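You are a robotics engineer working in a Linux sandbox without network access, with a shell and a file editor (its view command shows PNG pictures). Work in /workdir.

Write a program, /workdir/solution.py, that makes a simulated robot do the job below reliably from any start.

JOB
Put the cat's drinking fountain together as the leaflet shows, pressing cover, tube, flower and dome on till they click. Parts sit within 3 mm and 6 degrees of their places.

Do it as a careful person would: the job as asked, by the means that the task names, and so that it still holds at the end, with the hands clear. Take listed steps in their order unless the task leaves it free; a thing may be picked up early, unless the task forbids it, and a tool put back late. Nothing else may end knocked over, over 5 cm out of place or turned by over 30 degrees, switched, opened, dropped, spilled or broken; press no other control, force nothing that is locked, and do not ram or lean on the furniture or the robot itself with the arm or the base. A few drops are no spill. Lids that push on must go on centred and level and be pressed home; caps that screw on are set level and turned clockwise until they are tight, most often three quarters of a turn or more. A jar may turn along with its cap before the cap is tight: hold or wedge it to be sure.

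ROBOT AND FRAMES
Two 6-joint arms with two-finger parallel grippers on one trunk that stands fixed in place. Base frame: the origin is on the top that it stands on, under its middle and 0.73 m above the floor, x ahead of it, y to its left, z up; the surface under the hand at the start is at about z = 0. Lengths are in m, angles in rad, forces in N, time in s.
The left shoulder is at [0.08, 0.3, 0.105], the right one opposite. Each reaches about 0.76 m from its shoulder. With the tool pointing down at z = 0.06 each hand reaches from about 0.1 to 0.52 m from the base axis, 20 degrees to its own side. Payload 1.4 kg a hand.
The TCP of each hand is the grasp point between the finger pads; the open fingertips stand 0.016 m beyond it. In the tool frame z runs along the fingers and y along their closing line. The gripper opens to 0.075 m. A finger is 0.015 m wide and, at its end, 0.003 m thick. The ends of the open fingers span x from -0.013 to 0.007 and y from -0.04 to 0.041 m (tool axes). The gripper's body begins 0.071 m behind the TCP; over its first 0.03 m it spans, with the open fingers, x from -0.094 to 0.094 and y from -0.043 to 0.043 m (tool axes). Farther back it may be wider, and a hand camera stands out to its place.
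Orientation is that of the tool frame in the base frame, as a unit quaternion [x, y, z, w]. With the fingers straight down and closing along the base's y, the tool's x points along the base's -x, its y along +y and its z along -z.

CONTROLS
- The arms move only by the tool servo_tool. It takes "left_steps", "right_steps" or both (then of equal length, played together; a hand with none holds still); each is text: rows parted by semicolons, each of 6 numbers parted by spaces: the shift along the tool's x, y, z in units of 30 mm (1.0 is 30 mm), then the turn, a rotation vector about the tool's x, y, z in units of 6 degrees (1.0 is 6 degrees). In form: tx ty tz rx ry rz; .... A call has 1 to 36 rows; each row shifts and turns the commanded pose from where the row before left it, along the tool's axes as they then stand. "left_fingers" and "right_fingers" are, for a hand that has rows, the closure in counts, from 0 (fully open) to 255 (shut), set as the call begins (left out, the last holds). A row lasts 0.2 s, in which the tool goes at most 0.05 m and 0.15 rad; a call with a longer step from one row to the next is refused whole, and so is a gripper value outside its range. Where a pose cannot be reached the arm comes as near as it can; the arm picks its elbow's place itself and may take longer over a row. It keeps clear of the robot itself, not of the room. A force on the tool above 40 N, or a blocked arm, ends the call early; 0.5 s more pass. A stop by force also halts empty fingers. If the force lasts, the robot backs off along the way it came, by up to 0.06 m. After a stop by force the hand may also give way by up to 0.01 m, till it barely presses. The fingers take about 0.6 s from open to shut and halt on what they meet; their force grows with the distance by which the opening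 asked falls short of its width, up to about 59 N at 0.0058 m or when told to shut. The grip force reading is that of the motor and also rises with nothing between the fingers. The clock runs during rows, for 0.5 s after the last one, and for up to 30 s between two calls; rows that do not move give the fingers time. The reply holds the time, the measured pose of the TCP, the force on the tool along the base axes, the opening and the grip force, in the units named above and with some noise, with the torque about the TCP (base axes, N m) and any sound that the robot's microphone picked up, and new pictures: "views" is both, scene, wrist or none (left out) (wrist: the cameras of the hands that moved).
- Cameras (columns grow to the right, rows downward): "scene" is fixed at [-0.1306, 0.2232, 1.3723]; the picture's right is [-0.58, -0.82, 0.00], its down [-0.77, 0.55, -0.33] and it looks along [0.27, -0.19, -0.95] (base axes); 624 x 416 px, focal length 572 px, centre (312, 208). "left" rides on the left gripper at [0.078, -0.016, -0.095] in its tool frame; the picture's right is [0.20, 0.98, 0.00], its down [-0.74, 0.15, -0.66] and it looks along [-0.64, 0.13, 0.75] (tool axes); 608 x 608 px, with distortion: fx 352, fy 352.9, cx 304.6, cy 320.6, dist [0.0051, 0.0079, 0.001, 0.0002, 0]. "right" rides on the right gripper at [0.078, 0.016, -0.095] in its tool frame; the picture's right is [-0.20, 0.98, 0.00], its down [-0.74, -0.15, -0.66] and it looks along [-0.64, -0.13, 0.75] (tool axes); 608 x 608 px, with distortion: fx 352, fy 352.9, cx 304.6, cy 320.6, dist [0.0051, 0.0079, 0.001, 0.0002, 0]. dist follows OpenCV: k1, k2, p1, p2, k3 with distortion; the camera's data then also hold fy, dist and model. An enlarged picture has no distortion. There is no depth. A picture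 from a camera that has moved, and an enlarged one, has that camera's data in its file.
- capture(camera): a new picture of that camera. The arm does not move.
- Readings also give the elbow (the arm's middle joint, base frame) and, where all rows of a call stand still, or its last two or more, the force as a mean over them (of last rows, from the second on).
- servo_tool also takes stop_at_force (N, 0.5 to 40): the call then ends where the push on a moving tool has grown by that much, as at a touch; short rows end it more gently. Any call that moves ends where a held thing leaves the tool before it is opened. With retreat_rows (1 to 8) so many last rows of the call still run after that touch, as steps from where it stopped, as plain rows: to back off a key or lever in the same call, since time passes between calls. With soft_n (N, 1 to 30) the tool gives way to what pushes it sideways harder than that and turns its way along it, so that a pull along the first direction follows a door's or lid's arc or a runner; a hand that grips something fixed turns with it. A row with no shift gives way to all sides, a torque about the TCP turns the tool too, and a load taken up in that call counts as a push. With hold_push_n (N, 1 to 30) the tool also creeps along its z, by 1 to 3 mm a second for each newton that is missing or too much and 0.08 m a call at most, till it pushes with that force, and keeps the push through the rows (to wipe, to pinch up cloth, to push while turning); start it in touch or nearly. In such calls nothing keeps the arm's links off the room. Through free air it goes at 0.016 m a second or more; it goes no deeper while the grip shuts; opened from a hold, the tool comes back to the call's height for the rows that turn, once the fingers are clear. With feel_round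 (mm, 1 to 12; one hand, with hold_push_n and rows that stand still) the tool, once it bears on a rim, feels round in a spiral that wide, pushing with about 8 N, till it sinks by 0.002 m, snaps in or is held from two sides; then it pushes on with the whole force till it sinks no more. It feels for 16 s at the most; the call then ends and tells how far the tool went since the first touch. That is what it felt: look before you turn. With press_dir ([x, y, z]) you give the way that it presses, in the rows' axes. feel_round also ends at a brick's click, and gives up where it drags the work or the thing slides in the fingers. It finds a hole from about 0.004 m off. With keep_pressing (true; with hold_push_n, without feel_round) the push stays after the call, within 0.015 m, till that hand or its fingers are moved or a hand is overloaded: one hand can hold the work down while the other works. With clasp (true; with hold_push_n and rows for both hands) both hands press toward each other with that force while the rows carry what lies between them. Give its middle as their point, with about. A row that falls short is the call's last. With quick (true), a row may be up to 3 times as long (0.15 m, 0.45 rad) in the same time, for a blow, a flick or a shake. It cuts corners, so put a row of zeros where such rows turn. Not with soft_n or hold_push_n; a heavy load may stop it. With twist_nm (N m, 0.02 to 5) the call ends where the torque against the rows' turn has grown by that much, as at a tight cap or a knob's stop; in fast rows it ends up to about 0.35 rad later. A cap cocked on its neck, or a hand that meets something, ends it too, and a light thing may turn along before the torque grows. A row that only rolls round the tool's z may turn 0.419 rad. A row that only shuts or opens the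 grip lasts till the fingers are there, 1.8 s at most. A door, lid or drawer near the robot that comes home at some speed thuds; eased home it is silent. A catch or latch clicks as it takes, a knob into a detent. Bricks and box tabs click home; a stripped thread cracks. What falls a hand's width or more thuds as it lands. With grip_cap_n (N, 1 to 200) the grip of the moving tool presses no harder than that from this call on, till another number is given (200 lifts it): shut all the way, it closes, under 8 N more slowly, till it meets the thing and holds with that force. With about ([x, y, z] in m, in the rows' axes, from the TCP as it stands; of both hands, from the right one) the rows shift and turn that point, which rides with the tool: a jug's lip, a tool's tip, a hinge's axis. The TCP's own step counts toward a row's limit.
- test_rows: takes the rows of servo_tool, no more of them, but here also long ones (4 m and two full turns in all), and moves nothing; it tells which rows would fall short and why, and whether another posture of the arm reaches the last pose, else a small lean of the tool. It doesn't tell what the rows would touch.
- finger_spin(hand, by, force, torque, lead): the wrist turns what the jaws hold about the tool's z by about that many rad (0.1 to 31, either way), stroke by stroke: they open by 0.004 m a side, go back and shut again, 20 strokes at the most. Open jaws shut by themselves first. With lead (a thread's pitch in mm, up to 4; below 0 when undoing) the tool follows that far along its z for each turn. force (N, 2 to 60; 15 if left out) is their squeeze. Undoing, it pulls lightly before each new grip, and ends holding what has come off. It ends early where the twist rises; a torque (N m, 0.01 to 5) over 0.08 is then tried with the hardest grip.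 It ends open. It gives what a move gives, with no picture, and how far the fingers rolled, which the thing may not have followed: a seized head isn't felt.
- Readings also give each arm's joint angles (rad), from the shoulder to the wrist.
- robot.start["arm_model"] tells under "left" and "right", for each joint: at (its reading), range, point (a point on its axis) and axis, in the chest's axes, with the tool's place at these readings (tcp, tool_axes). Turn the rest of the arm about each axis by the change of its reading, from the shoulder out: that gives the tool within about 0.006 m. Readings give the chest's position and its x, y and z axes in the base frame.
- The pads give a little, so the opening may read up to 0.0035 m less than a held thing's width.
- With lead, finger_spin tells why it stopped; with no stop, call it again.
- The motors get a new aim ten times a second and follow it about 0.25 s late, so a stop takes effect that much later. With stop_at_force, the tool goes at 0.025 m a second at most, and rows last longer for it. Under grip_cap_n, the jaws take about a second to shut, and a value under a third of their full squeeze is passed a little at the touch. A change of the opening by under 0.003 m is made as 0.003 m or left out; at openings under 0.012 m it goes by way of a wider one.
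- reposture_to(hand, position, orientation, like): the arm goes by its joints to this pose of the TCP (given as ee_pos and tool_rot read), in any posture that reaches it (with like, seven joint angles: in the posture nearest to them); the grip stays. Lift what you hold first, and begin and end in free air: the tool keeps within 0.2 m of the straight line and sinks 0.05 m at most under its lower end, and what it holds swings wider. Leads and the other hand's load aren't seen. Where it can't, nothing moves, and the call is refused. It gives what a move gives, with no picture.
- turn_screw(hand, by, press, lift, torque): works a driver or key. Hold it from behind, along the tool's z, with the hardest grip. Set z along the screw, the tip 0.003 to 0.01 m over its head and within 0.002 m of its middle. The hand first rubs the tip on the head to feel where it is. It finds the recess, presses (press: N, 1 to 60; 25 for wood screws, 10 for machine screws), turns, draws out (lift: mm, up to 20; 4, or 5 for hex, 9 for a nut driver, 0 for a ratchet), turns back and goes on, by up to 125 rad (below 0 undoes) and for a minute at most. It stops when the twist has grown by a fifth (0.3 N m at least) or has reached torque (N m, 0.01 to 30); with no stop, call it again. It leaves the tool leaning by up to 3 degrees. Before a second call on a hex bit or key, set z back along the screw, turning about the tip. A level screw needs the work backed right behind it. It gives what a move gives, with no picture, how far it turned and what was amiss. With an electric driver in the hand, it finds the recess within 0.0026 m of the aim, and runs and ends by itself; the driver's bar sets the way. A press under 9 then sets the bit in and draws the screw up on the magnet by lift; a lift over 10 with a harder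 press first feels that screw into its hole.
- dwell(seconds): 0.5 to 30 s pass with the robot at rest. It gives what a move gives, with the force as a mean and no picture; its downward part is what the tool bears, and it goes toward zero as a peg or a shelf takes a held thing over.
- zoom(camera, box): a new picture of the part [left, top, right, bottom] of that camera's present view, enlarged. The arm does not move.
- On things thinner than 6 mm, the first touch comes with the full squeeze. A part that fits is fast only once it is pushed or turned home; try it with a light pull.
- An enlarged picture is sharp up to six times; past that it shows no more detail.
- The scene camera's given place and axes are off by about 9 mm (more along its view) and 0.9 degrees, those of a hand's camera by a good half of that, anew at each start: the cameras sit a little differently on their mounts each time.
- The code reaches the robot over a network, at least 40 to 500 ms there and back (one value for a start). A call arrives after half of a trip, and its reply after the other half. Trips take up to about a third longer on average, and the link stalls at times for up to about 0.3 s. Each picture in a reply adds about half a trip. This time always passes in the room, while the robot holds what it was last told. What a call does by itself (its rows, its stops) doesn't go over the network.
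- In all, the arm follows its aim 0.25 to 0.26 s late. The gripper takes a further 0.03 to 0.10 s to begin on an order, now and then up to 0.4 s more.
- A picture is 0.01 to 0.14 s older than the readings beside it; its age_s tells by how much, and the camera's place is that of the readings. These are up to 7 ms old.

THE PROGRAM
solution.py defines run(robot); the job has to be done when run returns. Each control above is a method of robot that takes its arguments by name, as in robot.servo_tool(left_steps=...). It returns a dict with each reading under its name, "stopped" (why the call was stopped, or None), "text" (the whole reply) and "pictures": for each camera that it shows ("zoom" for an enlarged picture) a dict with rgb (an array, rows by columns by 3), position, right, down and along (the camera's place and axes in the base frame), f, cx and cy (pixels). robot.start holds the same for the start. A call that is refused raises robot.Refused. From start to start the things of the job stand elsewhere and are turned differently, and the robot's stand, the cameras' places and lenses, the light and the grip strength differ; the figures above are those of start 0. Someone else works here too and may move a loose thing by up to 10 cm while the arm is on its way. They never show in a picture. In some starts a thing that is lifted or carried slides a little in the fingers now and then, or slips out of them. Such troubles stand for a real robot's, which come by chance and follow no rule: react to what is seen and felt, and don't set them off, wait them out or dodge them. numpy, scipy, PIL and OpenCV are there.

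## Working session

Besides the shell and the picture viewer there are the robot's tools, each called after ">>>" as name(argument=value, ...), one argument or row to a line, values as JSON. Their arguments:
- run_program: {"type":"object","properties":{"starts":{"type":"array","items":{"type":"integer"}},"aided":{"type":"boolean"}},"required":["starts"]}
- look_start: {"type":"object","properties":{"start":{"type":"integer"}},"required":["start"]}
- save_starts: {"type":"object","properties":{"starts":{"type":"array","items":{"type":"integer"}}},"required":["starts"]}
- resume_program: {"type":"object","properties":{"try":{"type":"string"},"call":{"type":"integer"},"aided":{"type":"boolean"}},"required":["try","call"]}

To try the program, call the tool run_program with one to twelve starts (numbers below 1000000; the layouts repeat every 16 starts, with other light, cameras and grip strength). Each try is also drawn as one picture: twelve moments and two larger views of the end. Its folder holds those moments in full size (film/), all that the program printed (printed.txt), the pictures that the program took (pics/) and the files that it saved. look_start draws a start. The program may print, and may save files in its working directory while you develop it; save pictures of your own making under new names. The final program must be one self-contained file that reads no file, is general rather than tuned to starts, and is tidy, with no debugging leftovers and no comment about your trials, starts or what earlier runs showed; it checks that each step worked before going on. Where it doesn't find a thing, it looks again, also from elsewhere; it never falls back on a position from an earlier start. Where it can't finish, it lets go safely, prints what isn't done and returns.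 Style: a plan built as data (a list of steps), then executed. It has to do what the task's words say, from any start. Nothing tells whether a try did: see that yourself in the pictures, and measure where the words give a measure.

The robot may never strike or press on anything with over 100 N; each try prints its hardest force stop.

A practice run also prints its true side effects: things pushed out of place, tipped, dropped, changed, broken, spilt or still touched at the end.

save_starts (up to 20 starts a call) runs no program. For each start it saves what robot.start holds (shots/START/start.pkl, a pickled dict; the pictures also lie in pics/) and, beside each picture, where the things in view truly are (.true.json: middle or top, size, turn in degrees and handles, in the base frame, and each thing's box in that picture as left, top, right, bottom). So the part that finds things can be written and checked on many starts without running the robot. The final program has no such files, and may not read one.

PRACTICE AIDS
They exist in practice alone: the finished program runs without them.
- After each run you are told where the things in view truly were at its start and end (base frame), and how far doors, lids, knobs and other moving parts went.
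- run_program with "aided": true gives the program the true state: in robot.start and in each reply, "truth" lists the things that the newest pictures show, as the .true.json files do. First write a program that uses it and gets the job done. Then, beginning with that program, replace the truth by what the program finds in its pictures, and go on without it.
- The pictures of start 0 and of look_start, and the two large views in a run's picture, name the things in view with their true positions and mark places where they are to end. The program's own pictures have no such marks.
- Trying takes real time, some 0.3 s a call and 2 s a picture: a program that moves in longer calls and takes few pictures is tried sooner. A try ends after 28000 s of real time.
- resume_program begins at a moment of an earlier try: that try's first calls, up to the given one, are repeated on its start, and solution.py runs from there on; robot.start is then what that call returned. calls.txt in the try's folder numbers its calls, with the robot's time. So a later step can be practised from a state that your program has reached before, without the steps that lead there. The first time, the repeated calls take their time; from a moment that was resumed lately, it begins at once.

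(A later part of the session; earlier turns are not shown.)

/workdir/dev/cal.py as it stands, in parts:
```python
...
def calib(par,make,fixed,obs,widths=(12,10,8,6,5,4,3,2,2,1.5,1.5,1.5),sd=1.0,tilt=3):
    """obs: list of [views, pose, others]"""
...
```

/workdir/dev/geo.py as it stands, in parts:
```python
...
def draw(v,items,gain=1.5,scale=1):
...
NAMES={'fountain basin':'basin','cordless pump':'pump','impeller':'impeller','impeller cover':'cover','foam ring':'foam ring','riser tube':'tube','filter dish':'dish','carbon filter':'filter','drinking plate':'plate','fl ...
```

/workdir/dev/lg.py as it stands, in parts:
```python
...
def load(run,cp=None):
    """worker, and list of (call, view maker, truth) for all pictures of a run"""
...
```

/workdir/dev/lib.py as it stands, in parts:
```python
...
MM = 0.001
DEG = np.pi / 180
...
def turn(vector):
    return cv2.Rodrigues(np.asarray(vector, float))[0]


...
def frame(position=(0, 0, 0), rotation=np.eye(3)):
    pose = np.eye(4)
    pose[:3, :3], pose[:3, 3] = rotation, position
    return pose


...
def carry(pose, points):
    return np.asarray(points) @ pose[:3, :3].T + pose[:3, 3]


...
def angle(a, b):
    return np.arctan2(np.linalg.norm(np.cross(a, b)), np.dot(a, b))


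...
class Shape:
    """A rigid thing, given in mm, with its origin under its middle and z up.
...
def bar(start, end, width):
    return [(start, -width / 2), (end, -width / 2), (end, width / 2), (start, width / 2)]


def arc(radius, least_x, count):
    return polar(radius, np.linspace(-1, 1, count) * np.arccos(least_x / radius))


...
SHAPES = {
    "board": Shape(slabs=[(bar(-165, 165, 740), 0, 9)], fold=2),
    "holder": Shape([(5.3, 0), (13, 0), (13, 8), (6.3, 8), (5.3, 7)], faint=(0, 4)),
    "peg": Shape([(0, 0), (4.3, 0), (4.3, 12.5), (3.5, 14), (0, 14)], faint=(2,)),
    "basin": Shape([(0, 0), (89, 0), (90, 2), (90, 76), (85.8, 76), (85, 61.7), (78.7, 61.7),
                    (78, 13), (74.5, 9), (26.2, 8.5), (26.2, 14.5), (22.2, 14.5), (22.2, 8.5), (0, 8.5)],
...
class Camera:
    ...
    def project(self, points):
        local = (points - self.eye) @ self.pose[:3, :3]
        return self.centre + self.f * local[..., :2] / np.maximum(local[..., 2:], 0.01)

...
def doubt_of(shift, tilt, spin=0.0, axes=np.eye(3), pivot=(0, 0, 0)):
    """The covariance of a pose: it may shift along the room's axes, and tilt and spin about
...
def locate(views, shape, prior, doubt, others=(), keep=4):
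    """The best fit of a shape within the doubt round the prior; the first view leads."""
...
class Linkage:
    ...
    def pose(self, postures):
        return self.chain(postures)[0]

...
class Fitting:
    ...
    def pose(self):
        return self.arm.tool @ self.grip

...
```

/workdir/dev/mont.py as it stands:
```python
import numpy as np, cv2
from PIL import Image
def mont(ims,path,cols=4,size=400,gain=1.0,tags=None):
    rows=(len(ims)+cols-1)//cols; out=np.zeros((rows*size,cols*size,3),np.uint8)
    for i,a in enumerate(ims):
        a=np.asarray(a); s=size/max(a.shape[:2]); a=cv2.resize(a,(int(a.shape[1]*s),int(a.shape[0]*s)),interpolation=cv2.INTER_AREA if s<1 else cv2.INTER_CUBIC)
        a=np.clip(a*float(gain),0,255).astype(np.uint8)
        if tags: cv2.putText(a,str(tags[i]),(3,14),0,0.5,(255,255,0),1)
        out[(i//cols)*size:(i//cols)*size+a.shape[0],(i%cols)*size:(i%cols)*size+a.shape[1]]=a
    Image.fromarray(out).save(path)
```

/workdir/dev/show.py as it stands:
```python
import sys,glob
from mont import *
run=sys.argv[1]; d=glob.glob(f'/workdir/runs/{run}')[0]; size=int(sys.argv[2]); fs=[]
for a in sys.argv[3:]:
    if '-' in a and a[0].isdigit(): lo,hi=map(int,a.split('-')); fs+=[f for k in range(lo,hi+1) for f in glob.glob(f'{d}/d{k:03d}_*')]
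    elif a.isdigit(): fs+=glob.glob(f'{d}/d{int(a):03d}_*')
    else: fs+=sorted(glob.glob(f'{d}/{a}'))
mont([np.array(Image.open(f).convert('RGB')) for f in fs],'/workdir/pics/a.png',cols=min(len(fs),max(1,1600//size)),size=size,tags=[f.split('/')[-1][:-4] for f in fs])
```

```bash
cd /workdir && cut -c1-170 runs/034_start1/printed.txt | sed -n '151,230p'; ls runs/034_start1 | grep -v '^d0' | head -30; head -5 runs/034_start1/calls.txt; tail -5 runs/034_start1/calls.txt; cat all.txt | head -40; ls start0/pics
```

```text
#748 t1322 miss [ 0.8 -1.5  2.3 -0.3 -0.3 -0. ]
#750 t1325 compare r pic 75 0.58/200 0.70/30 [ 1.2  0.6 -1.7] [ 1.9  1.1 -1.9  0.3 -0.4  0. ]
#751 t1325 compare l pic 76 0.49/252 0.34/10 [ 0.7 -0.9  1.1] [ 1.  -0.7  1.3 -0.5 -0.6 -0.2]
#751 t1325 measure [ 0.3  1.2 -1.  -0.2 -0.2 -0.1] to home [ 0.3  1.  16.5 -0.9 -0.9  0. ]
#751 t1325 miss [-0.5 -0.8 -0.5  0.3  0.3 -0. ]
#758 t1340 compare r pic 77 0.56/202 0.55/39 [ 1.  0. -1.] [ 0.9 -0.  -1.5  0.3 -0.2 -0.1]
#759 t1340 compare l pic 78 0.44/248 0.44/24 [-1.3 -0.9  0.2] [-2.1  0.7  2.5 -0.9  0.6 -0.6]
#759 t1340 measure [-0.6 -0.2 -0.3 -0.  -0.  -0.1] to home [ 0.1 -1.5 18.7 -1.1 -0.9  0. ]
#759 t1340 miss [-0.3  1.6 -2.7  0.5  0.4 -0. ]
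#762 t1345 compare r pic 79 0.55/204 0.52/24 [ 1.1 -0.7 -0.5] [ 1.2 -1.1 -0.8  0.4 -0.6 -0.3]
#763 t1345 compare l pic 80 0.42/250 0.49/15 [-1.5 -0.3 -1.1] [-2.6  0.8  1.  -0.9  0.5 -0.6]
#763 t1345 measure [0. 0. 0. 0. 0. 0.] to home [-0.7  0.1 15.3 -0.5 -0.4 -0.1]
#763 t1345 miss [ 0.5  0.1  0.7 -0.1 -0.2 -0. ]
#764 t1347 entered [-0.   0.1  7.2  0.3  0.3 -0. ] [-3.9, 4.6, -0.8]
#765 t1347 compare r pic 81 0.57/210 0.32/6 [ 1.1 -0.2 -0. ] [ 1.  -0.7  0.3  0.4 -0.6 -0.1]
#766 t1347 compare l pic 82 0.44/256 0.00/0 [0. 0. 0.] [-1.2  0.7  2.1 -0.8  0.4 -0.5]
#766 t1347 measure [0. 0. 0. 0. 0. 0.] to home [-0.   0.1  7.2  0.3  0.3 -0. ]
#771 t1358 push 8 False [-1.3  1.3 -0.   0.2 -0.1  0. ] [0.2, 0.3, 8.5]
#772 t1359 push 13 False [-1.6  1.3 -1.3  0.2  0.1  0. ] [-3.2, 3.3, 8.8]
#773 t1360 push 18 False [-2.1  1.6 -2.5  0.5  0.4 -0.1] [-2.7, 3.8, 14.6]
#774 t1362 push 23 True [-2.6  2.2 -4.4  0.7  0.6 -0.1] [-1.6, 1.5, 20.1]
#775 t1364 set [-0.3  1.3 -0.5  0.1  0.1 -0. ] [-4.5, 3.8, -0.5]
#778 t1368 compare l pic 83 0.53/313 0.00/0 [0. 0. 0.] [ 0.   1.5  2.2 -0.4 -0.3  0.1]
#778 t1368 check [0. 0. 0. 0. 0. 0.] True
#781 t1373 compare l pic 84 0.54/350 0.00/0 [0. 0. 0.] [-1.  -0.1  2.  -0.2 -0.5 -0. ]
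#781 t1373 check [0. 0. 0. 0. 0. 0.] True
#784 t1380 compare l pic 85 0.57/348 0.00/0 [0. 0. 0.] [ 0.6  0.5  2.7 -0.3  0.  -0.1]
#784 t1380 check [0. 0. 0. 0. 0. 0.] True
flower: the flower does not sit in its place
#790 t1392 inspect flower sup 0.53 n295 err[-0.8  0.9  0. ] tilt 0.3/0 pic 86
#798 t1410 take flower sup 0.60 n317 err[-0.7 -0.2 -0.2] tilt 0.3/0 pic 87 [ 0.1 -1.2 -0.2 -0.3 -0.3 -0.3]
#803 t1418 reached [ 0.   0.3 -0.  -0.   0.  -0.2]
#804 t1421 gap 0.0229
#806 t1422 grip flower sup 0.54 n251 err[ 0.1 -0.7  0.5] tilt 1.8/2 pic 88 [ 0.3 -0.4 -0.4  0.4  0.   0.2]
#809 t1424 grip flower sup 0.52 n254 err[ 0.2 -0.4  0. ] tilt 1.4/2 pic 89 [0.3 0.1 0.4 0.1 0.1 0. ]
#815 t1436 compare l pic 90 0.58/210 0.20/47 [-2.7 -5.4  0.3] [-4.5 -6.5  0.6 -0.6  0.4  0.1]
#816 t1436 compare r pic 91 0.53/254 0.27/7 [-0.  0.  0.] [-0.1  0.2 -0.   0.2  0.2  0.3]
#816 t1436 measure [0. 0. 0. 0. 0. 0.] to home [ 0.3 -0.5 13.3 -0.1  0.2  0. ]
flower: the flower and its seat cannot be seen
#819 t1438 grip flower sup 0.55 n256 err[-1.2  0.6  0.4] tilt 0.6/1 pic 92 [ 0.   0.3 -0.1 -0.1 -0.  -0.1]
#823 t1448 compare l pic 93 0.57/195 0.00/10 [ 0. -0.  0.] [ 1.1 -1.   0.1 -0.2  0.3  0.3]
#824 t1448 compare r pic 94 0.54/256 0.00/0 [0. 0. 0.] [-0.1 -0.  -0.2  0.1  0.   0.1]
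#824 t1448 measure [0. 0. 0. 0. 0. 0.] to home [-0.6 -0.3 13.  -0.3  0.3 -0.2]
flower: the flower and its seat cannot be seen
STEP flower False real 589
   truth [([0.375, -0.016, 0.131], 1)]
CHECKPOINT flower call 824
calls.txt
cp_dish.pkl
cp_first_filter.pkl
cp_flower.pkl
cp_plate.pkl
cp_second_filter.pkl
film
film.png
log.pkl
pics
printed.txt
solution.py
1 0.1 s capture
2 0.2 s zoom
3 0.4 s capture
4 0.5 s zoom
5 0.7 s test_rows
820 1440.3 s servo_tool
821 1441.1 s test_rows
822 1448.2 s servo_tool
823 1448.3 s zoom
824 1448.6 s zoom
--- 0 {'position': [-0.1306, 0.2232, 1.3723], 'right': [-0.5792, -0.8152, 0.0], 'down': [-0.7705, 0.5474, -0.3266], 'along': [0.2662, -0.1892, -0.9452], 'f': 571.5, 'cx': 312.0, 'cy': 208.0, 'age_s': 0.023}
   cordless pump [0.155, -0.083, 0.021] [0.042, 0.042, 0.029] 130.0 22 [-0.004, 0.045]
   impeller [0.284, -0.184, 0.021] [0.018, 0.018, 0.024] -172.0 0 [0.009, 0.034]
   foam ring [0.152, -0.219, 0.016] [0.058, 0.058, 0.019] 16.0 13 [-0.001, 0.033]
   filter dish [0.441, 0.268, 0.022] [0.167, 0.167, 0.025] 129.0 0 [0.009, 0.034]
   carbon filter [0.225, 0.333, 0.019] [0.067, 0.141, 0.02] 41.0 0 [0.009, 0.029]
   carbon filter [0.234, -0.354, 0.019] [0.067, 0.141, 0.02] -23.0 0 [0.009, 0.029]
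   drinking plate [0.4, -0.225, 0.021] [0.18, 0.18, 0.024] -90.0 0 [0.009, 0.033]
   impeller cover [0.191, -0.017, 0.021] [0.033, 0.033, 0.024] -180.0 0 [0.009, 0.033]
   riser tube [0.23, -0.238, 0.017] [0.016, 0.016, 0.058] 67.0 90 [0.009, 0.025]
   flower spout [0.181, 0.186, 0.022] [0.074, 0.068, 0.026] 64.0 0 [0.009, 0.035]
   flower dome [0.226, -0.157, 0.018] [0.032, 0.032, 0.018] 7.0 0 [0.009, 0.027]
   fountain leaflet [0.615, -0.164, 0.133] [0.42, 0.193, 0.265] -91.0 0 [0.0, 0.265]
   fountain basin [0.375, -0.015, 0.047] [0.18, 0.18, 0.076] -90.0 0 [0.009, 0.085]
   drying board [0.33, -0.015, 0.012] [0.74, 0.33, 0.023] -90.0 0 [0.0, 0.023]
   linen napkin
--- 1 {'position': [-0.1186, -0.8592, 0.3438], 'right': [0.9098, -0.4149, 0.0], 'down': [-0.1041, -0.2282, -0.968], 'along': [0.4017, 0.8808, -0.2509], 'f': 512.8, 'cx': 312.0, 'cy': 208.0, 'age_s': 0.12}
   cordless pump [0.263, 0.215, 0.024] [0.042, 0.042, 0.029] 132.0 0 [0.009, 0.038]
   impeller [0.241, -0.109, 0.021] [0.018, 0.018, 0.024] 37.0 0 [0.009, 0.034]
   foam ring [0.106, -0.119, 0.01] [0.058, 0.058, 0.019] 18.0 0 [0.0, 0.019]
   filter dish [0.449, 0.222, 0.022] [0.167, 0.167, 0.025] -22.0 0 [0.009, 0.034]
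   carbon filter [0.243, 0.307, 0.019] [0.067, 0.141, 0.02] 90.0 0 [0.009, 0.029]
   carbon filter [0.243, -0.337, 0.019] [0.067, 0.141, 0.02] -90.0 0 [0.009, 0.029]
   drinking plate [0.4, -0.225, 0.021] [0.18, 0.18, 0.024] -90.0 0 [0.009, 0.033]
   impeller cover [0.154, -0.246, 0.018] [0.033, 0.033, 0.024] 13.0 23 [-0.001, 0.036]
   riser tube [0.129, 0.225, 0.008] [0.016, 0.016, 0.058] -100.0 90 [0.0, 0.016]
   flower spout [0.094, 0.08, 0.013] [0.074, 0.068, 0.026] 105.0 0 [0.0, 0.026]
   flower dome [0.275, -0.22, 0.018] [0.032, 0.032, 0.018] 74.0 0 [0.009, 0.027]
   fountain leaflet [0.632, -0.186, 0.133] [0.42, 0.193, 0.265] -91.0 0 [0.0, 0.265]
   fountain basin [0.375, -0.015, 0.047] [0.18, 0.18, 0.076] -90.0 0 [0.009, 0.085]
   drying board [0.33, -0.015, 0.012] [0.74, 0.33, 0.023] -90.0 0 [0.0, 0.023]
   linen napkin
   badge stand leaflet [0.175, -0.309, -0.207] [0.42, 0.193, 0.265] -180.0 0 [-0.34, -0.075]
--- 2 {'position': [-0.3615, 0.63, 0.5415], 'right': [-0.7449, -0.6672, 0.0], 'down': [-0.3028, 0.338, -0.8911], 'along': [0.5945, -0.6638, -0.4538], 'f': 521.0, 'cx': 312.0, 'cy': 208.0, 'age_s': 0.044}
   cordless pump [0.034, 0.127, 0.015] [0.042, 0.042, 0.029] 12.0 0 [0.0, 0.029]
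   impeller [0.255, 0.052, 0.021] [0.018, 0.018, 0.024] -116.0 0 [0.009, 0.034]
   foam ring [0.222, -0.15, 0.019] [0.058, 0.058, 0.019] -90.0 0 [0.009, 0.028]
   filter dish [0.456, 0.25, 0.022] [0.167, 0.167, 0.025] -49.0 0 [0.009, 0.034]
   carbon filter [0.205, 0.331, 0.019] [0.067, 0.141, 0.02] 77.0 0 [0.009, 0.029]
   carbon filter [0.202, -0.358, 0.019] [0.067, 0.141, 0.02] -30.0 0 [0.009, 0.029]
000_left.json
000_left.png
000_right.json
000_right.png
000_scene.json
000_scene.png
```

```bash
cd /workdir/dev && python show.py '034_*' 400 19-22 25 26 29 30 56 57 64 65
```

```text
(no output)
```

View /workdir/pics/a.png

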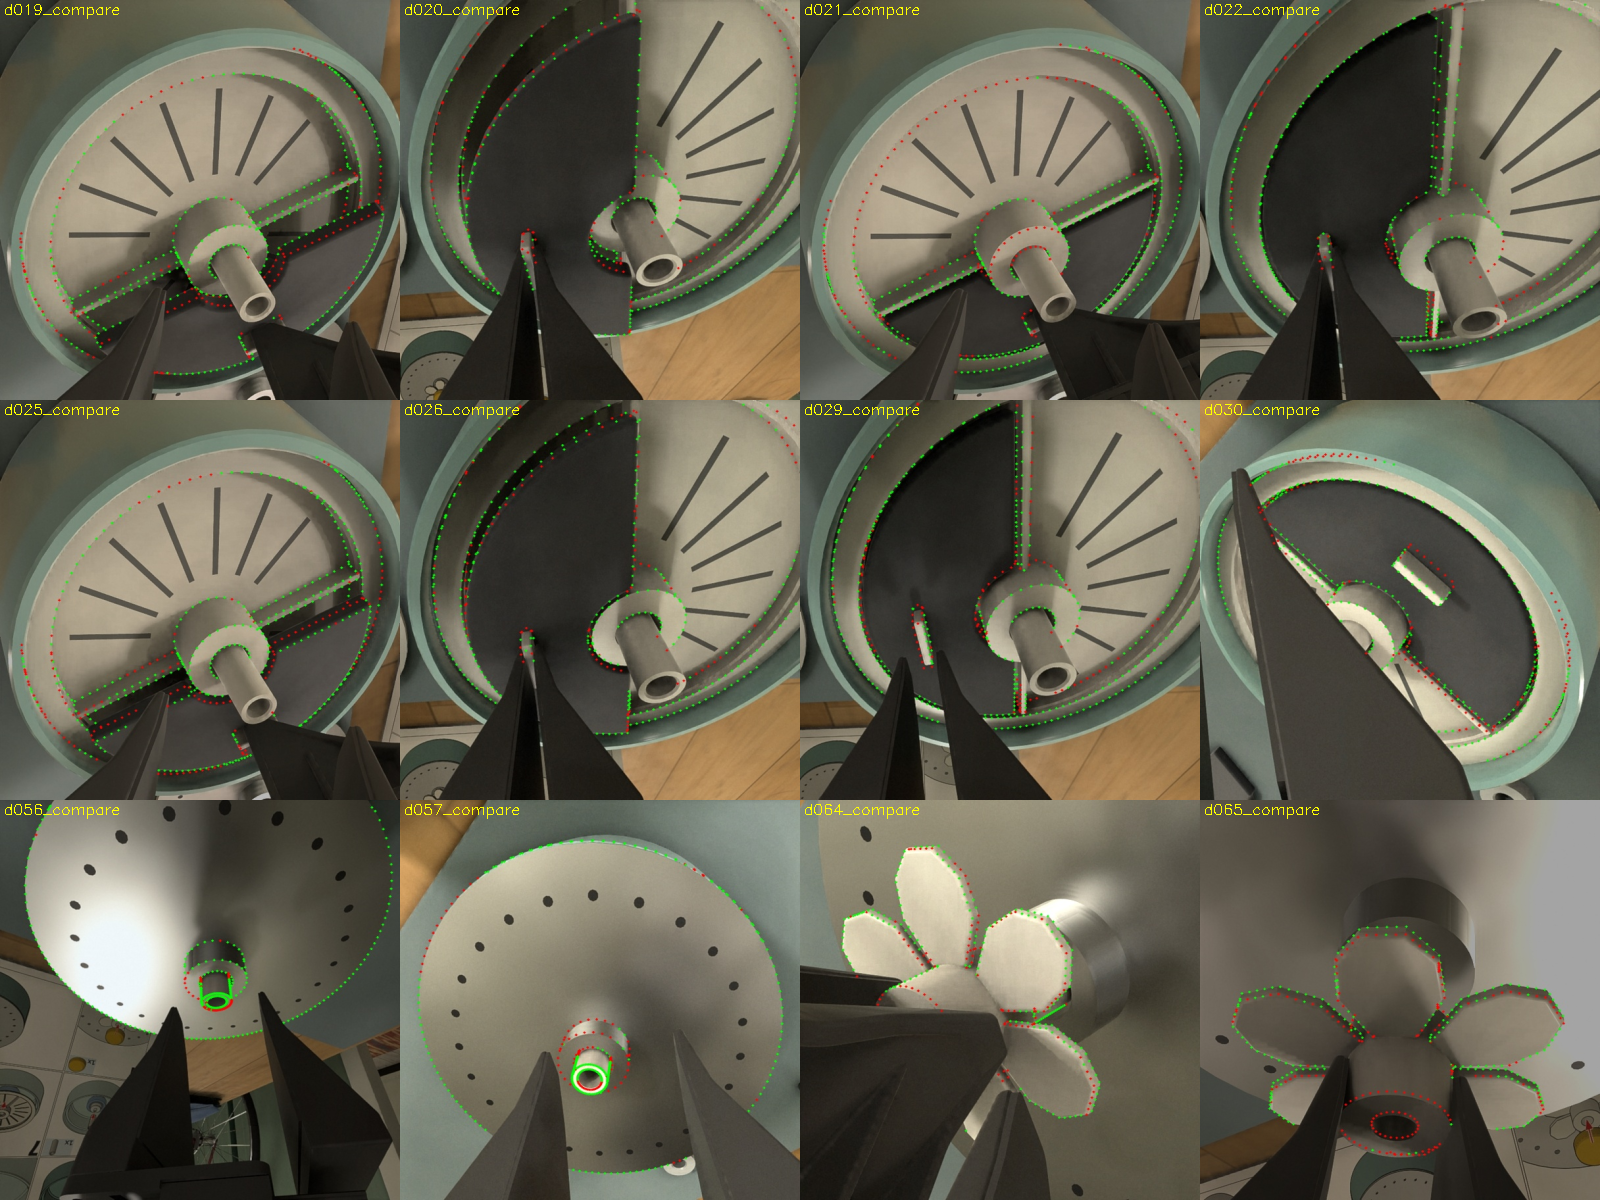

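```bash
cd /workdir/dev && cat > t31.py <<'E'
import pickle,numpy as np
np.set_printoptions(precision=3,suppress=True,linewidth=170)
log=pickle.load(open('/workdir/runs/034_start1/log.pkl','rb'))
for i,(n,kw,r) in enumerate(log):
    k=i+458
    if 534<=k<=567 and n=='servo_tool':
        rows=np.array([[float(x) for x in s.split()] for s in kw['right_steps'].split(';')])
        print(k,len(rows),(np.array(r['right_ee_pos'])*1000).round(1),r['right_contact_force'],np.array(r['right_joint angles']),r['stopped'],[l[:110] for l in r['text'].split('\n') if not l.startswith(('left_','right_','chest','time')) and l.strip()])
E
python t31.py; ls -la --time-style=full-iso /workdir/runs/008_start*/printed.txt /workdir/runs/008_start*/log.pkl
```

```text
534 9 [381.4 -53.2 115.8] [-2.4, -0.6, -1.3] [0.613 0.557 0.    1.133 1.312 1.59  0.48 ] None ["right joints allow a turn about the tool's z of: [1.571, -0.698]"]
535 9 [380.8 -53.7 112.8] [-0.1, -0.7, -0.7] [0.611 0.557 0.    1.147 1.304 1.588 0.482] None ["right joints allow a turn about the tool's z of: [1.571, -0.698]"]
536 9 [380.9 -52.6 116.2] [0.1, -0.2, -0.1] [0.614 0.552 0.    1.14  1.306 1.592 0.487] None ["right joints allow a turn about the tool's z of: [1.571, -0.698]"]
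539 9 [382.2 -50.5 111.7] [1.4, 0.5, 2.0] [0.613 0.524 0.    1.201 1.241 1.583 0.483] None ["right joints allow a turn about the tool's z of: [1.571, -0.698]"]
540 9 [382.5 -50.9 111. ] [5.4, 2.9, 5.7] [0.611 0.518 0.    1.211 1.232 1.583 0.489] None ["right joints allow a turn about the tool's z of: [1.571, -0.698]"]
541 9 [382.2 -51.  110.4] [3.0, 1.8, 5.0] [0.611 0.518 0.    1.215 1.23  1.578 0.483] None ["right joints allow a turn about the tool's z of: [1.571, -0.698]"]
542 9 [381.8 -50.9 109.9] [-1.4, -2.0, 3.9] [0.611 0.522 0.    1.213 1.234 1.58  0.487] None ["right joints allow a turn about the tool's z of: [1.571, -0.873]"]
543 9 [382.3 -51.5 109.8] [0.3, 0.1, 7.0] [0.611 0.522 0.    1.213 1.232 1.581 0.483] None ["right joints allow a turn about the tool's z of: [1.571, -0.873]"]
544 9 [381.7 -51.1 109.3] [-0.9, -1.4, 6.6] [0.613 0.52  0.    1.216 1.23  1.585 0.487] None ["right joints allow a turn about the tool's z of: [1.571, -0.873]"]
547 9 [381.5 -50.9 108.8] [0.0, -2.1, 9.3] [0.618 0.527 0.    1.208 1.239 1.595 0.489] None ["right joints allow a turn about the tool's z of: [1.571, -0.698]"]
548 9 [381.1 -50.9 108.3] [0.0, 0.1, 10.9] [0.623 0.529 0.    1.206 1.243 1.604 0.494] None ["right joints allow a turn about the tool's z of: [1.571, -0.698]"]
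549 9 [380.9 -51.7 107.5] [-0.1, -1.3, 10.8] [0.621 0.529 0.    1.21  1.241 1.607 0.492] None ["right joints allow a turn about the tool's z of: [1.571, -0.698]"]
550 9 [380.4 -51.5 107.1] [-1.3, -2.7, 10.3] [0.623 0.527 0.    1.213 1.237 1.607 0.496] None ["right joints allow a turn about the tool's z of: [1.571, -0.524]"]
551 9 [379.  -52.9  90.8] [3.6, 1.8, 10.6] [0.623 0.567 0.    1.218 1.241 1.607 0.49 ] None ["right joints allow a turn about the tool's z of: [1.571, -0.698]"]
552 9 [378.8 -52.3  91.4] [4.4, 3.5, 7.3] [0.628 0.56  0.    1.223 1.236 1.62  0.496] None ["right joints allow a turn about the tool's z of: [1.571, -0.698]"]
555 10 [379.4 -54.2  92.1] [2.4, 2.9, 0.8] [0.62  0.555 0.    1.229 1.232 1.607 0.487] None ["right joints allow a turn about the tool's z of: [1.571, -0.873]"]
556 10 [378.8 -54.   95.7] [-0.8, 0.5, -2.4] [0.614 0.552 0.    1.222 1.241 1.592 0.482] None ["right joints allow a turn about the tool's z of: [1.571, -0.698]"]
557 9 [378.4 -53.6 102.5] [6.1, 4.0, 0.3] [0.62  0.538 0.    1.215 1.248 1.597 0.483] None ["right joints allow a turn about the tool's z of: [1.571, -0.698]"]
558 9 [377.5 -53.5 104. ] [3.5, 2.3, 0.1] [0.618 0.527 0.    1.225 1.241 1.592 0.483] None ["right joints allow a turn about the tool's z of: [1.571, -0.524]"]
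559 9 [378.5 -53.2 107.9] [1.1, 0.2, 0.0] [0.614 0.525 0.    1.215 1.248 1.587 0.485] None ["right joints allow a turn about the tool's z of: [1.571, -0.698]"]
560 9 [378.  -52.2 105.8] [-1.7, -0.7, -0.7] [0.618 0.525 0.    1.22  1.241 1.588 0.485] None ["right joints allow a turn about the tool's z of: [1.571, -0.698]"]
563 9 [378.5 -52.5 106.3] [-4.9, -2.6, -3.4] [0.616 0.527 0.    1.216 1.244 1.585 0.485] None ["right joints allow a turn about the tool's z of: [1.571, -0.698]"]
564 9 [380.  -50.3 105. ] [7.8, 5.8, 2.3] [0.616 0.534 0.    1.211 1.239 1.58  0.485] None ["right joints allow a turn about the tool's z of: [1.571, -0.698]"]
567 5 [379.8 -50.8  94.5] [-1.3, -1.7, 0.3] [0.614 0.557 0.    1.218 1.234 1.58  0.485] None ["right joints allow a turn about the tool's z of: [1.571, -0.873]"]
-rw-r--r-- 1 agent agent 30495211 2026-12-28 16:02:43.788462595 +0000 /workdir/runs/008_start1/log.pkl
-rw-r--r-- 1 agent agent        0 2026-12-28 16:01:47.640460543 +0000 /workdir/runs/008_start1/printed.txt
-rw-r--r-- 1 agent agent 28930055 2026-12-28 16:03:03.612463320 +0000 /workdir/runs/008_start11/log.pkl
-rw-r--r-- 1 agent agent        0 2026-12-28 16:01:47.484460537 +0000 /workdir/runs/008_start11/printed.txt
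-rw-r--r-- 1 agent agent 30493058 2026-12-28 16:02:44.840462634 +0000 /workdir/runs/008_start3/log.pkl
-rw-r--r-- 1 agent agent        0 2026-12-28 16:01:47.775426145 +0000 /workdir/runs/008_start3/printed.txt
-rw-r--r-- 1 agent agent 28929123 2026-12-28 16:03:21.948463990 +0000 /workdir/runs/008_start7/log.pkl
-rw-r--r-- 1 agent agent        0 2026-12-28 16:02:04.104063482 +0000 /workdir/runs/008_start7/printed.txt
-rw-r--r-- 1 agent agent 28930890 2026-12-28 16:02:59.716463177 +0000 /workdir/runs/008_start8/log.pkl
-rw-r--r-- 1 agent agent        0 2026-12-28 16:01:49.101076796 +0000 /workdir/runs/008_start8/printed.txt
```

```bash
cd /workdir
cd dev; cat t24.py geo.py mont.py; python show.py '034_*' 608 11 12 13 58 59 60
```

```text
from lg import *
from cal import *
w,L=load('014_*','013_start1/cp_pump.pkl'); ks=[180,183,248,251]; V=[L[k][0]() for k in ks]; t=tru(L[251][1],'impeller'); print(t)
sh=SHAPES['impeller']; obs=[]; ims=[]
for v in V:
    best=None; t0=time.time()
    for h in range(0,360,30):
      for sp in (0,20,40):
        R=turn(h*DEG*Z)@turn(75*DEG*Y)@turn(sp*DEG*Z); P=frame(t['centre']-R[:,2]*.012,R)
        f=locate([v],sh,P,doubt_of(.002,8*DEG,8*DEG,R,Z*.012),keep=2)
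        if best is None or f.support>best[0].support: best=f,h,sp
    print(best[0].support,best[1:],time.time()-t0); obs.append([[v],best[0].pose,[]])
w3,L3=load('013_*','012_start1/cp_held.pkl'); v=L3[153][0](); t=tru(L3[153][1],'impeller')
f=max((locate([v],sh,frame(t['centre']-Z*.012,turn(sp*DEG*Z)),doubt_of(.002,2*DEG,8*DEG)) for sp in range(0,60,15)),key=lambda f:f.support); print(f.support); obs.append([[v],f.pose,[]])
mk=lambda p:Shape([(0,0),(p['rc'],0),(p['rm'],p['hc']),(p['rm'],p['h1']),(p['R'],p['h1']),(p['R'],p['h2']),(p['rh'],p['h2']),(p['rh'],p['H']),(0,p['H'])],faint=(2,3,6),slabs=[(bar(p['rh'],p['Rv'],p['w'],k*np.pi/3),p['h2'],p['Hv']) for k in range(6)],fold=6)
par=calib(dict(rc=4.3,hc=.9,rm=5.15,h1=14,h2=15.5,R=9,H=24.5,Hv=23.5,rh=3,w=1.2,Rv=8.85),mk,['R'],obs,widths=(4,3,3,2,2,1.5,1.5))
for o in obs:
    v=o[0][0]; c=v.project(carry(o[1],Z*.012)).astype(int); ims.append(draw(v,[(mk(par),o[1])],1.1)[max(c[1]-150,0):c[1]+150,max(c[0]-150,0):c[0]+150])
mont(ims,'../pics/a.png',cols=5,size=320)
ims=[]
for o in (obs[0],obs[4]):
    v=o[0][0]; c=v.project(carry(o[1],Z*.012)).astype(int); sl=np.s_[3*(c[1]-135):3*(c[1]+135),3*(c[0]-135):3*(c[0]+135)]
    a=cv2.resize(np.clip(255*(v.rgb/170.)**.7,0,255).astype(np.uint8),None,fx=3,fy=3,interpolation=cv2.INTER_CUBIC)
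    pts,_=v.visible_edges(mk(par),o[1])
    for u in v.project(carry(o[1],pts)): cv2.circle(a,tuple((((u+.5)*3-.5)*16).astype(int)),20,(255,0,0),-1,cv2.LINE_AA,4)
    ims.append(a[sl])
mont(ims,'../pics/a.png',cols=2,size=750)
from lib import *
from mont import *
import pickle,time
def bar(x0,x1,w,a=0):
    p=np.array([[x0,-w/2],[x1,-w/2],[x1,w/2],[x0,w/2]]); c,s=np.cos(a),np.sin(a); return p@np.array([[c,s],[-s,c]])
P={}
P['cordless pump']=(dict(R=21,h=24.5,rc=12.7,ri=10.2,H=29,hf=24.5,r1=7,r2=5.5,h2=23),lambda p:Shape([(0,0),(p['R'],0),(p['R'],p['h']),(p['rc'],p['h']),(p['rc'],p['H']),(p['ri'],p['H']),(p['ri'],p['hf']),(p['r1'],p['hf']),(p['r2'],p['h2']),(p['r2'],10),(0,10)],faint=(9,)),['R'])
P['impeller']=(dict(rm=5,h1=14,h2=15.2,R=9,H=24.5,rh=3,w=1.2,Rv=9),lambda p:Shape([(0,0),(p['rm'],0),(p['rm'],p['h1']),(p['R'],p['h1']),(p['R'],p['h2']),(p['rh'],p['h2']),(p['rh'],p['H']),(0,p['H'])],faint=(5,),slabs=[(bar(p['rh'],p['Rv'],p['w'],k*np.pi/3),p['h2'],p['H']) for k in range(6)],fold=6),['R'])
P['foam ring']=(dict(R=29,r=21.5,H=19),lambda p:Shape([(p['r'],0),(p['R'],0),(p['R'],p['H']),(p['r'],p['H'])]),['R'])
P['impeller cover']=(dict(R=16.5,h1=14,r2=15.5,h2=15,rn=4.8,h3=22.5,rt=4,H=24,rd=3),lambda p:Shape([(0,0),(p['R'],0),(p['R'],p['h1']),(p['r2'],p['h2']),(p['rn'],p['h2']),(p['rn'],p['h3']),(p['rt'],p['H']),(p['rd'],p['H']),(0,p['H'])],faint=(5,)),['R'])
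P['riser tube']=(dict(R=8,r=5,H=58),lambda p:Shape([(p['r'],0),(p['R'],0),(p['R'],p['H']),(p['r'],p['H'])]),['R'])
P['flower dome']=(dict(R=16,h1=10,r2=13,h2=14.5,r3=7,h3=17.3,H=18),lambda p:Shape([(0,0),(p['R'],0),(p['R'],p['h1']),(p['r2'],p['h2']),(p['r3'],p['h3']),(0,p['H'])],faint=(3,4)),['R'])
P['filter dish']=(dict(R=83.5,h1=9,h2=12,ri=72,hf=2.5,rh=16.5,H=25,r=8.5,ro=74,w=3,hd=11),lambda p:Shape([(p['r'],0),(p['ro'],0),(p['ro'],p['h1']),(p['R'],p['h1']),(p['R'],p['h2']),(p['ri'],p['h2']),(p['ri'],p['hf']),(p['rh'],p['hf']),(p['rh'],p['H']),(p['r'],p['H'])],slabs=[(bar(p['rh'],p['ri'],p['w'],a),p['hf'],p['hd']) for a in (np.pi/2,-np.pi/2)],fold=2),['R'])
P['drinking plate']=(dict(R=90,h1=7,h2=10,rh=14,H=24,r=8.5,hh=10),lambda p:Shape([(p['r'],p['h1']),(p['R'],p['h1']),(p['R'],p['h2']),(p['rh'],p['hh']),(p['rh'],p['H']),(p['r'],p['H'])]),['R'])
P['fountain basin']=(dict(R=90,H=76,ri=86,hl=62,rl=78,hf=4,ro=26,hr=8,rr=22.5,rb=88,rc=74,hc=7),lambda p:Shape([(0,0),(p['rb'],0),(p['R'],2),(p['R'],p['H']),(p['ri'],p['H']),(p['ri'],p['hl']),(p['rl'],p['hl']),(p['rl'],p['hc']),(p['rc'],p['hf']),(p['ro'],p['hf']),(p['ro'],p['hr']),(p['rr'],p['hr']),(p['rr'],p['hf']),(0,p['hf'])],faint=(2,)),['R'])
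P['holder']=(dict(R=13,H=10,r1=6.3,r=5.3,h=9),lambda p:Shape([(p['r'],0),(p['R'],0),(p['R'],p['H']),(p['r1'],p['H']),(p['r'],p['h'])]),['R'])
P['peg']=(dict(R=4.3,h=12.5,r=3.5,H=14),lambda p:Shape([(0,0),(p['R'],0),(p['R'],p['h']),(p['r'],p['H']),(0,p['H'])],faint=(2,)),['H'])
P['flower spout']=(dict(R=13,H=26,r=5,hp=14,r0=8),lambda p:Shape([(p['r'],0),(p['R'],0),(p['R'],p['H']),(p['r'],p['H'])]),['R'])
def campose(p): return frame(p['position'],Rotation.from_matrix(np.c_[p['right'],p['down'],p['along']]).as_matrix())
def draw(v,items,gain=1.5,scale=1):
    a=np.clip(v.rgb*gain,0,255).astype(np.uint8)
    if scale!=1: a=cv2.resize(a,None,fx=scale,fy=scale,interpolation=cv2.INTER_CUBIC)
    for k,(sh,T) in enumerate(items):
        pts,tan=v.visible_edges(sh,T,[it for j,it in enumerate(items) if j!=k])
        if not len(pts): continue
        o,d,_,_=edge_terms(v,pts,tan,T)
        for u,dd in zip(v.project(carry(T,pts)),d):
            cv2.circle(a,tuple((((u+0.5)*scale-0.5)*16).astype(int)),20,(0,255,0) if dd<1.2 else (255,0,0),-1,cv2.LINE_AA,4)
    return a
def truthpose(t):
    R=turn(Z*t['yaw']*DEG)
    if t['tilt']==90: R=R@turn(Y*np.pi/2)
    if t['tilt']==180: R=R@turn(X*np.pi)
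    return frame(np.array(t['centre'])-R[:,2]*t['size'][2]/2,R)
MOUNT={h:frame([0.078,sg*0.016,-0.095],Rotation.from_matrix([[-sg*0.203,-0.739,-0.643],[0.979,-sg*0.153,-sg*0.133],[0,-0.657,0.754]]).as_matrix()) for h,sg in (('left',-1),('right',1))}
MOUNTS=pickle.load(open('/workdir/dev/mounts.pkl','rb'))
FB=[[(8,-.7,17),(-6,-.7,17),(8,4,15),(-6,4,15),(8,-.7,-14),(8,9,-14),(-33,-.7,-14),(-33,7,-14)],
    [(8,-.7,-14),(8,9,-14),(-33,-.7,-14),(-33,7,-14),(8,-.7,-72),(8,34,-72),(-92,-.7,-64),(-92,14,-64),(-92,14,-72)]]
def blockers(gap,tool):
    out=[(Block([(x,y,z) for x in (-100,8) for y in (-90,90) for z in (-69,-90)]),tool)]
    for sg in (-1,1):
        for c in FB: out.append((Block((np.array(c)+[0,gap/2/MM,0])*[1,sg,1]),tool))
    return out
def mkview(l,s):
    h=l['cam']; v=View(l['pic']); v.pose=campose(l['pic']); v.tool=inverse(MOUNT[h])@MOUNTS[s,h]@frame([0,0,-.001])
    v.blockers=blockers(l['r'][h+'_finger_gap'],v.pose@v.tool); v.gap=l['r'][h+'_finger_gap']; return v
def repose(v,T):
    v.pose=T; v.blockers=blockers(v.gap,v.pose@v.tool)
NAMES={'fountain basin':'basin','cordless pump':'pump','impeller':'impeller','impeller cover':'cover','foam ring':'foam ring','riser tube':'tube','filter dish':'dish','carbon filter':'filter','drinking plate':'plate','flower spout':'flower','flower dome':'dome'}
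import numpy as np, cv2
from PIL import Image
def mont(ims,path,cols=4,size=400,gain=1.0,tags=None):
    rows=(len(ims)+cols-1)//cols; out=np.zeros((rows*size,cols*size,3),np.uint8)
    for i,a in enumerate(ims):
        a=np.asarray(a); s=size/max(a.shape[:2]); a=cv2.resize(a,(int(a.shape[1]*s),int(a.shape[0]*s)),interpolation=cv2.INTER_AREA if s<1 else cv2.INTER_CUBIC)
        a=np.clip(a*float(gain),0,255).astype(np.uint8)
        if tags: cv2.putText(a,str(tags[i]),(3,14),0,0.5,(255,255,0),1)
        out[(i//cols)*size:(i//cols)*size+a.shape[0],(i%cols)*size:(i%cols)*size+a.shape[1]]=a
    Image.fromarray(out).save(path)
```

View /workdir/pics/a.png

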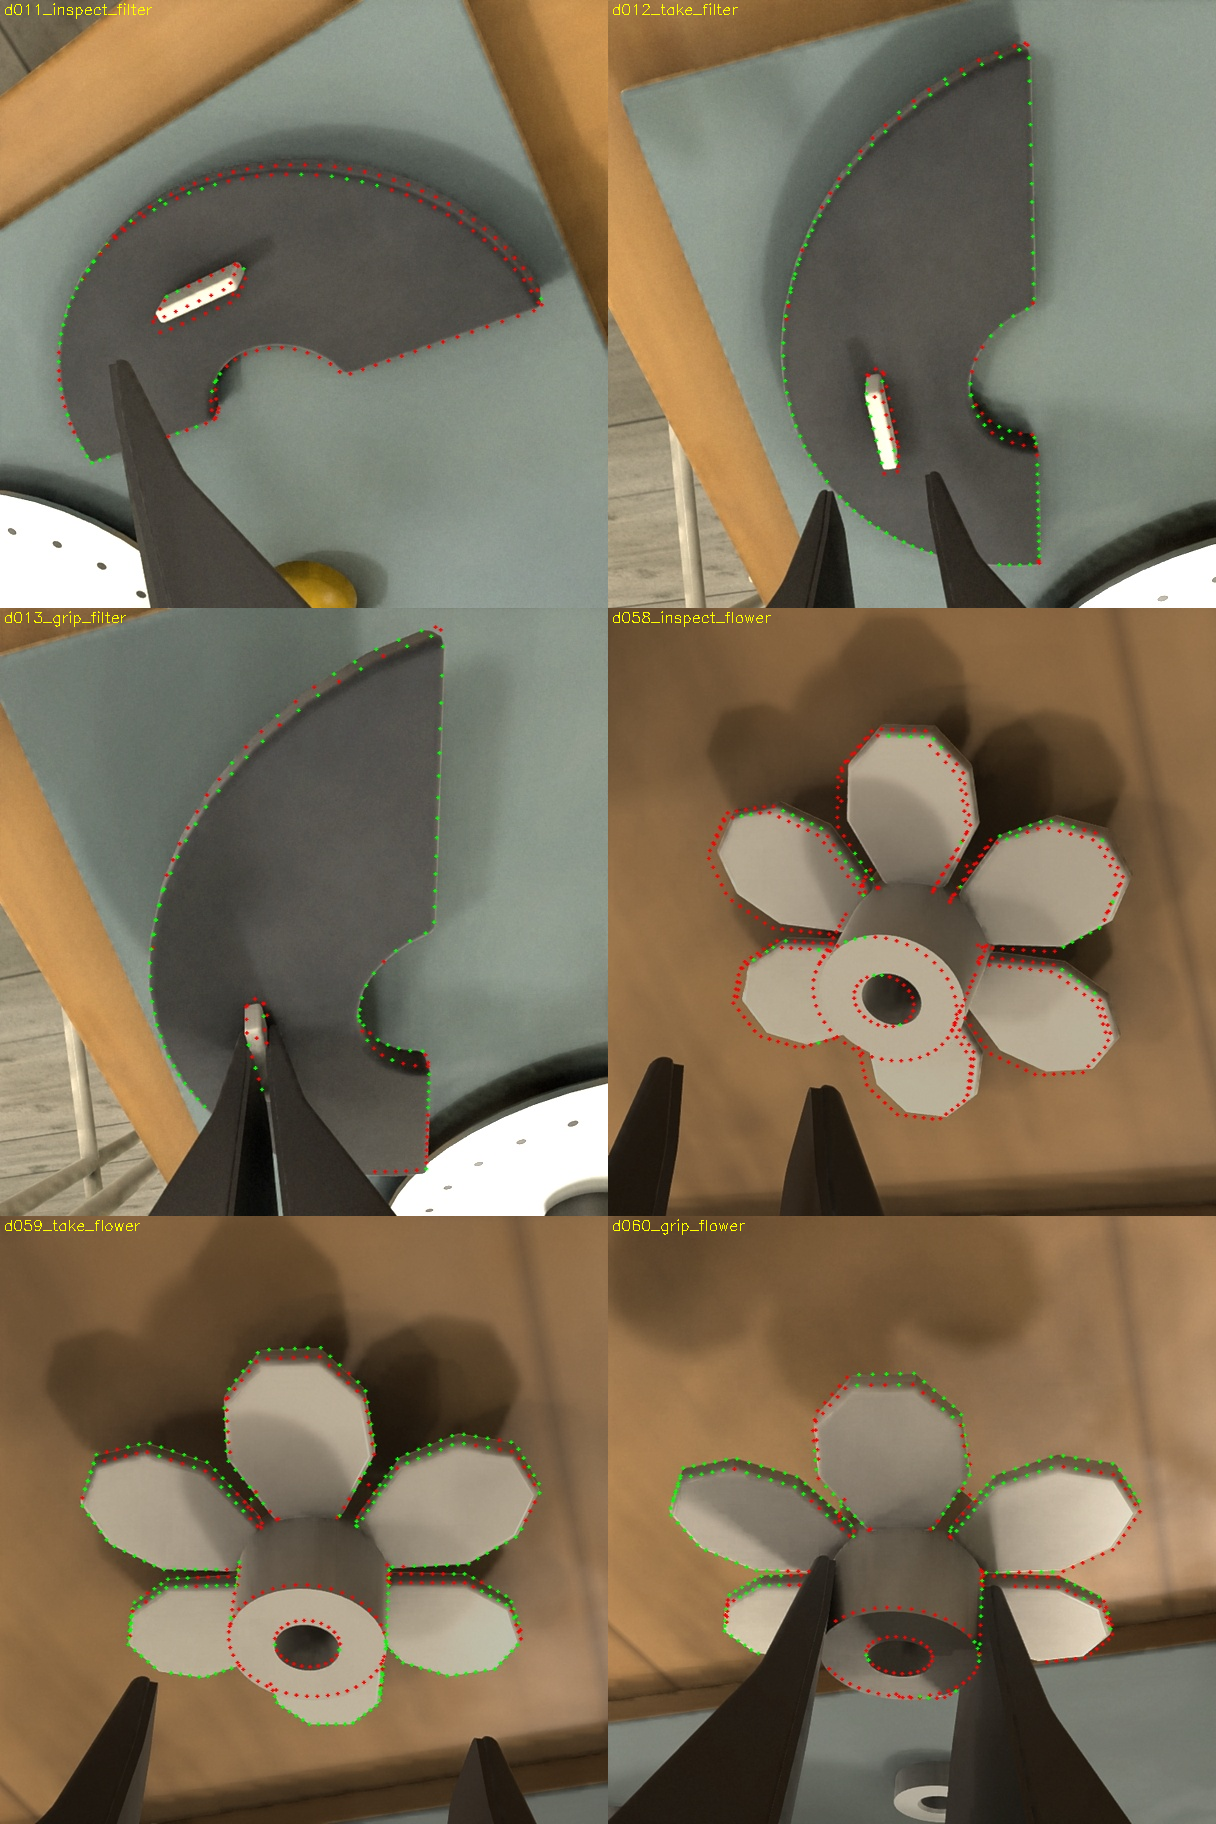

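```bash
cd /workdir/dev && cat > t32.py <<'E'
from lg import *
from cal import *
w,L=load('034_*','033_start1/cp_tube.pkl')
print(sorted(L))
def obsof(kind,ks,pick=None,spins=(0,)):
    obs=[]; sh=SHAPES[kind]
    for k in ks:
        v=L[k][0](); ts=[t for t in L[k][1].values() if NAMES.get(t['name'])==kind]
        t=min(ts,key=lambda t:np.linalg.norm(v.project(np.array(t['centre']))-304))
        f=max((locate([v],sh,frame(t['centre']-Z*sh.height/2,turn((t['yaw']+sp)*DEG*Z)),doubt_of(.002,2*DEG,4*DEG)) for sp in spins),key=lambda f:f.support)
        print(k,t['centre'],t['yaw'],round(f.support,2),f.count, round(np.degrees(np.arctan2(f.pose[1,0],f.pose[0,0])))); obs.append([[v],f.pose,[]])
    return obs
def view(obs,sh,size=400): mont([draw(o[0][0],[(sh,o[1])],1.2) for o in obs],'../pics/a.png',cols=4,size=size)
if __name__=='__main__':
    obs=obsof('filter',[505,508,518,525,580,583,593,599,528,602],spins=(0,180))
    def mk(p):
        ring=np.vstack([arc(p['R'],p['x'],25),arc(p['r'],p['x'],13)[::-1]])-[37,0]
        return Shape(slabs=[(ring,0,p['h']),(bar(p['t0'],p['t1'],p['w']),p['h'],p['H'])],fold=1)
    par=calib(dict(R=70.5,x=3.8,r=21.2,h=8,t0=6,t1=10,w=23,H=20),mk,['R'],obs,widths=(8,6,5,4,3,3,2,2,1.5,1.5),sd=1.5)
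    for o,k in zip(obs,[505,508,518,525,580,583,593,599,528,602]): print(k,carry(o[1],Z*.01)/MM,angle(o[1][:3,2],Z)/DEG)
    view(obs[:8],mk(par))
E
python t32.py
```

```text
[461, 464, 469, 478, 483, 487, 490, 493, 495, 497, 502, 505, 508, 518, 525, 528, 532, 533, 537, 538, 545, 546, 553, 554, 561, 562, 565, 566, 568, 569, 574, 577, 580, 583, 593, 599, 602, 606, 607, 614, 615, 622, 623, 630, 631, 638, 639, 641, 642, 647, 650, 653, 658, 666, 672, 676, 679, 683, 685, 691, 694, 700, 703, 708, 714, 717, 723, 724, 727, 731, 732, 735, 739, 740, 747, 748, 750, 751, 758, 759, 762, 763, 765, 766, 778, 781, 784, 787, 790, 798, 806, 809, 815, 816, 819, 823, 824]
505 [0.243, -0.337, 0.019] -90.0 0.55 166.22458177190924 -90
508 [0.243, -0.337, 0.019] -90.0 0.51 144.7001383528853 -90
518 [0.243, -0.337, 0.019] -90.0 0.66 130.633865157257 -90
525 [0.244, -0.336, 0.045] -90.0 0.61 102.1966271236415 -90
580 [0.243, 0.307, 0.019] 90.0 0.53 139.72325466458216 90
583 [0.243, 0.307, 0.019] 90.0 0.53 156.39621130727457 90
593 [0.243, 0.307, 0.019] 90.0 0.59 133.20451005727062 90
599 [0.243, 0.306, 0.043] 91.0 0.63 99.92221222977616 91
528 [0.381, -0.056, 0.102] -80.0 0.56 98.21854420301116 -80
602 [0.371, 0.022, 0.102] 100.0 0.54 100.2522553186383 100
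   x=3.73(0.05), r=21.77(0.04), h=8.62(0.07), t0=6.22(0.04), t1=9.94(0.04), w=24.09(0.10), H=20.02(0.10) [0.76 0.68 0.76 0.7  0.63 0.68 0.6  0.73 0.68 0.6 ]
505 [ 243.29 -339.41   16.58] 0.3534216399193827
508 [ 243.16 -337.74   17.53] 0.5401466264466358
518 [ 243.84 -337.59   18.1 ] 0.6456107615750397
525 [ 244.7  -336.94   44.8 ] 0.9094102257679859
580 [240.26 308.22  17.58] 0.7573393398448278
583 [244.28 306.82  17.14] 1.1085267062492596
593 [242.36 307.88  17.64] 1.2190440879622226
599 [243.32 306.56  42.42] 0.48213058050268415
528 [380.43 -54.63 103.37] 1.4931768616760996
602 [370.19  20.23 104.2 ] 1.2935802551784397
```

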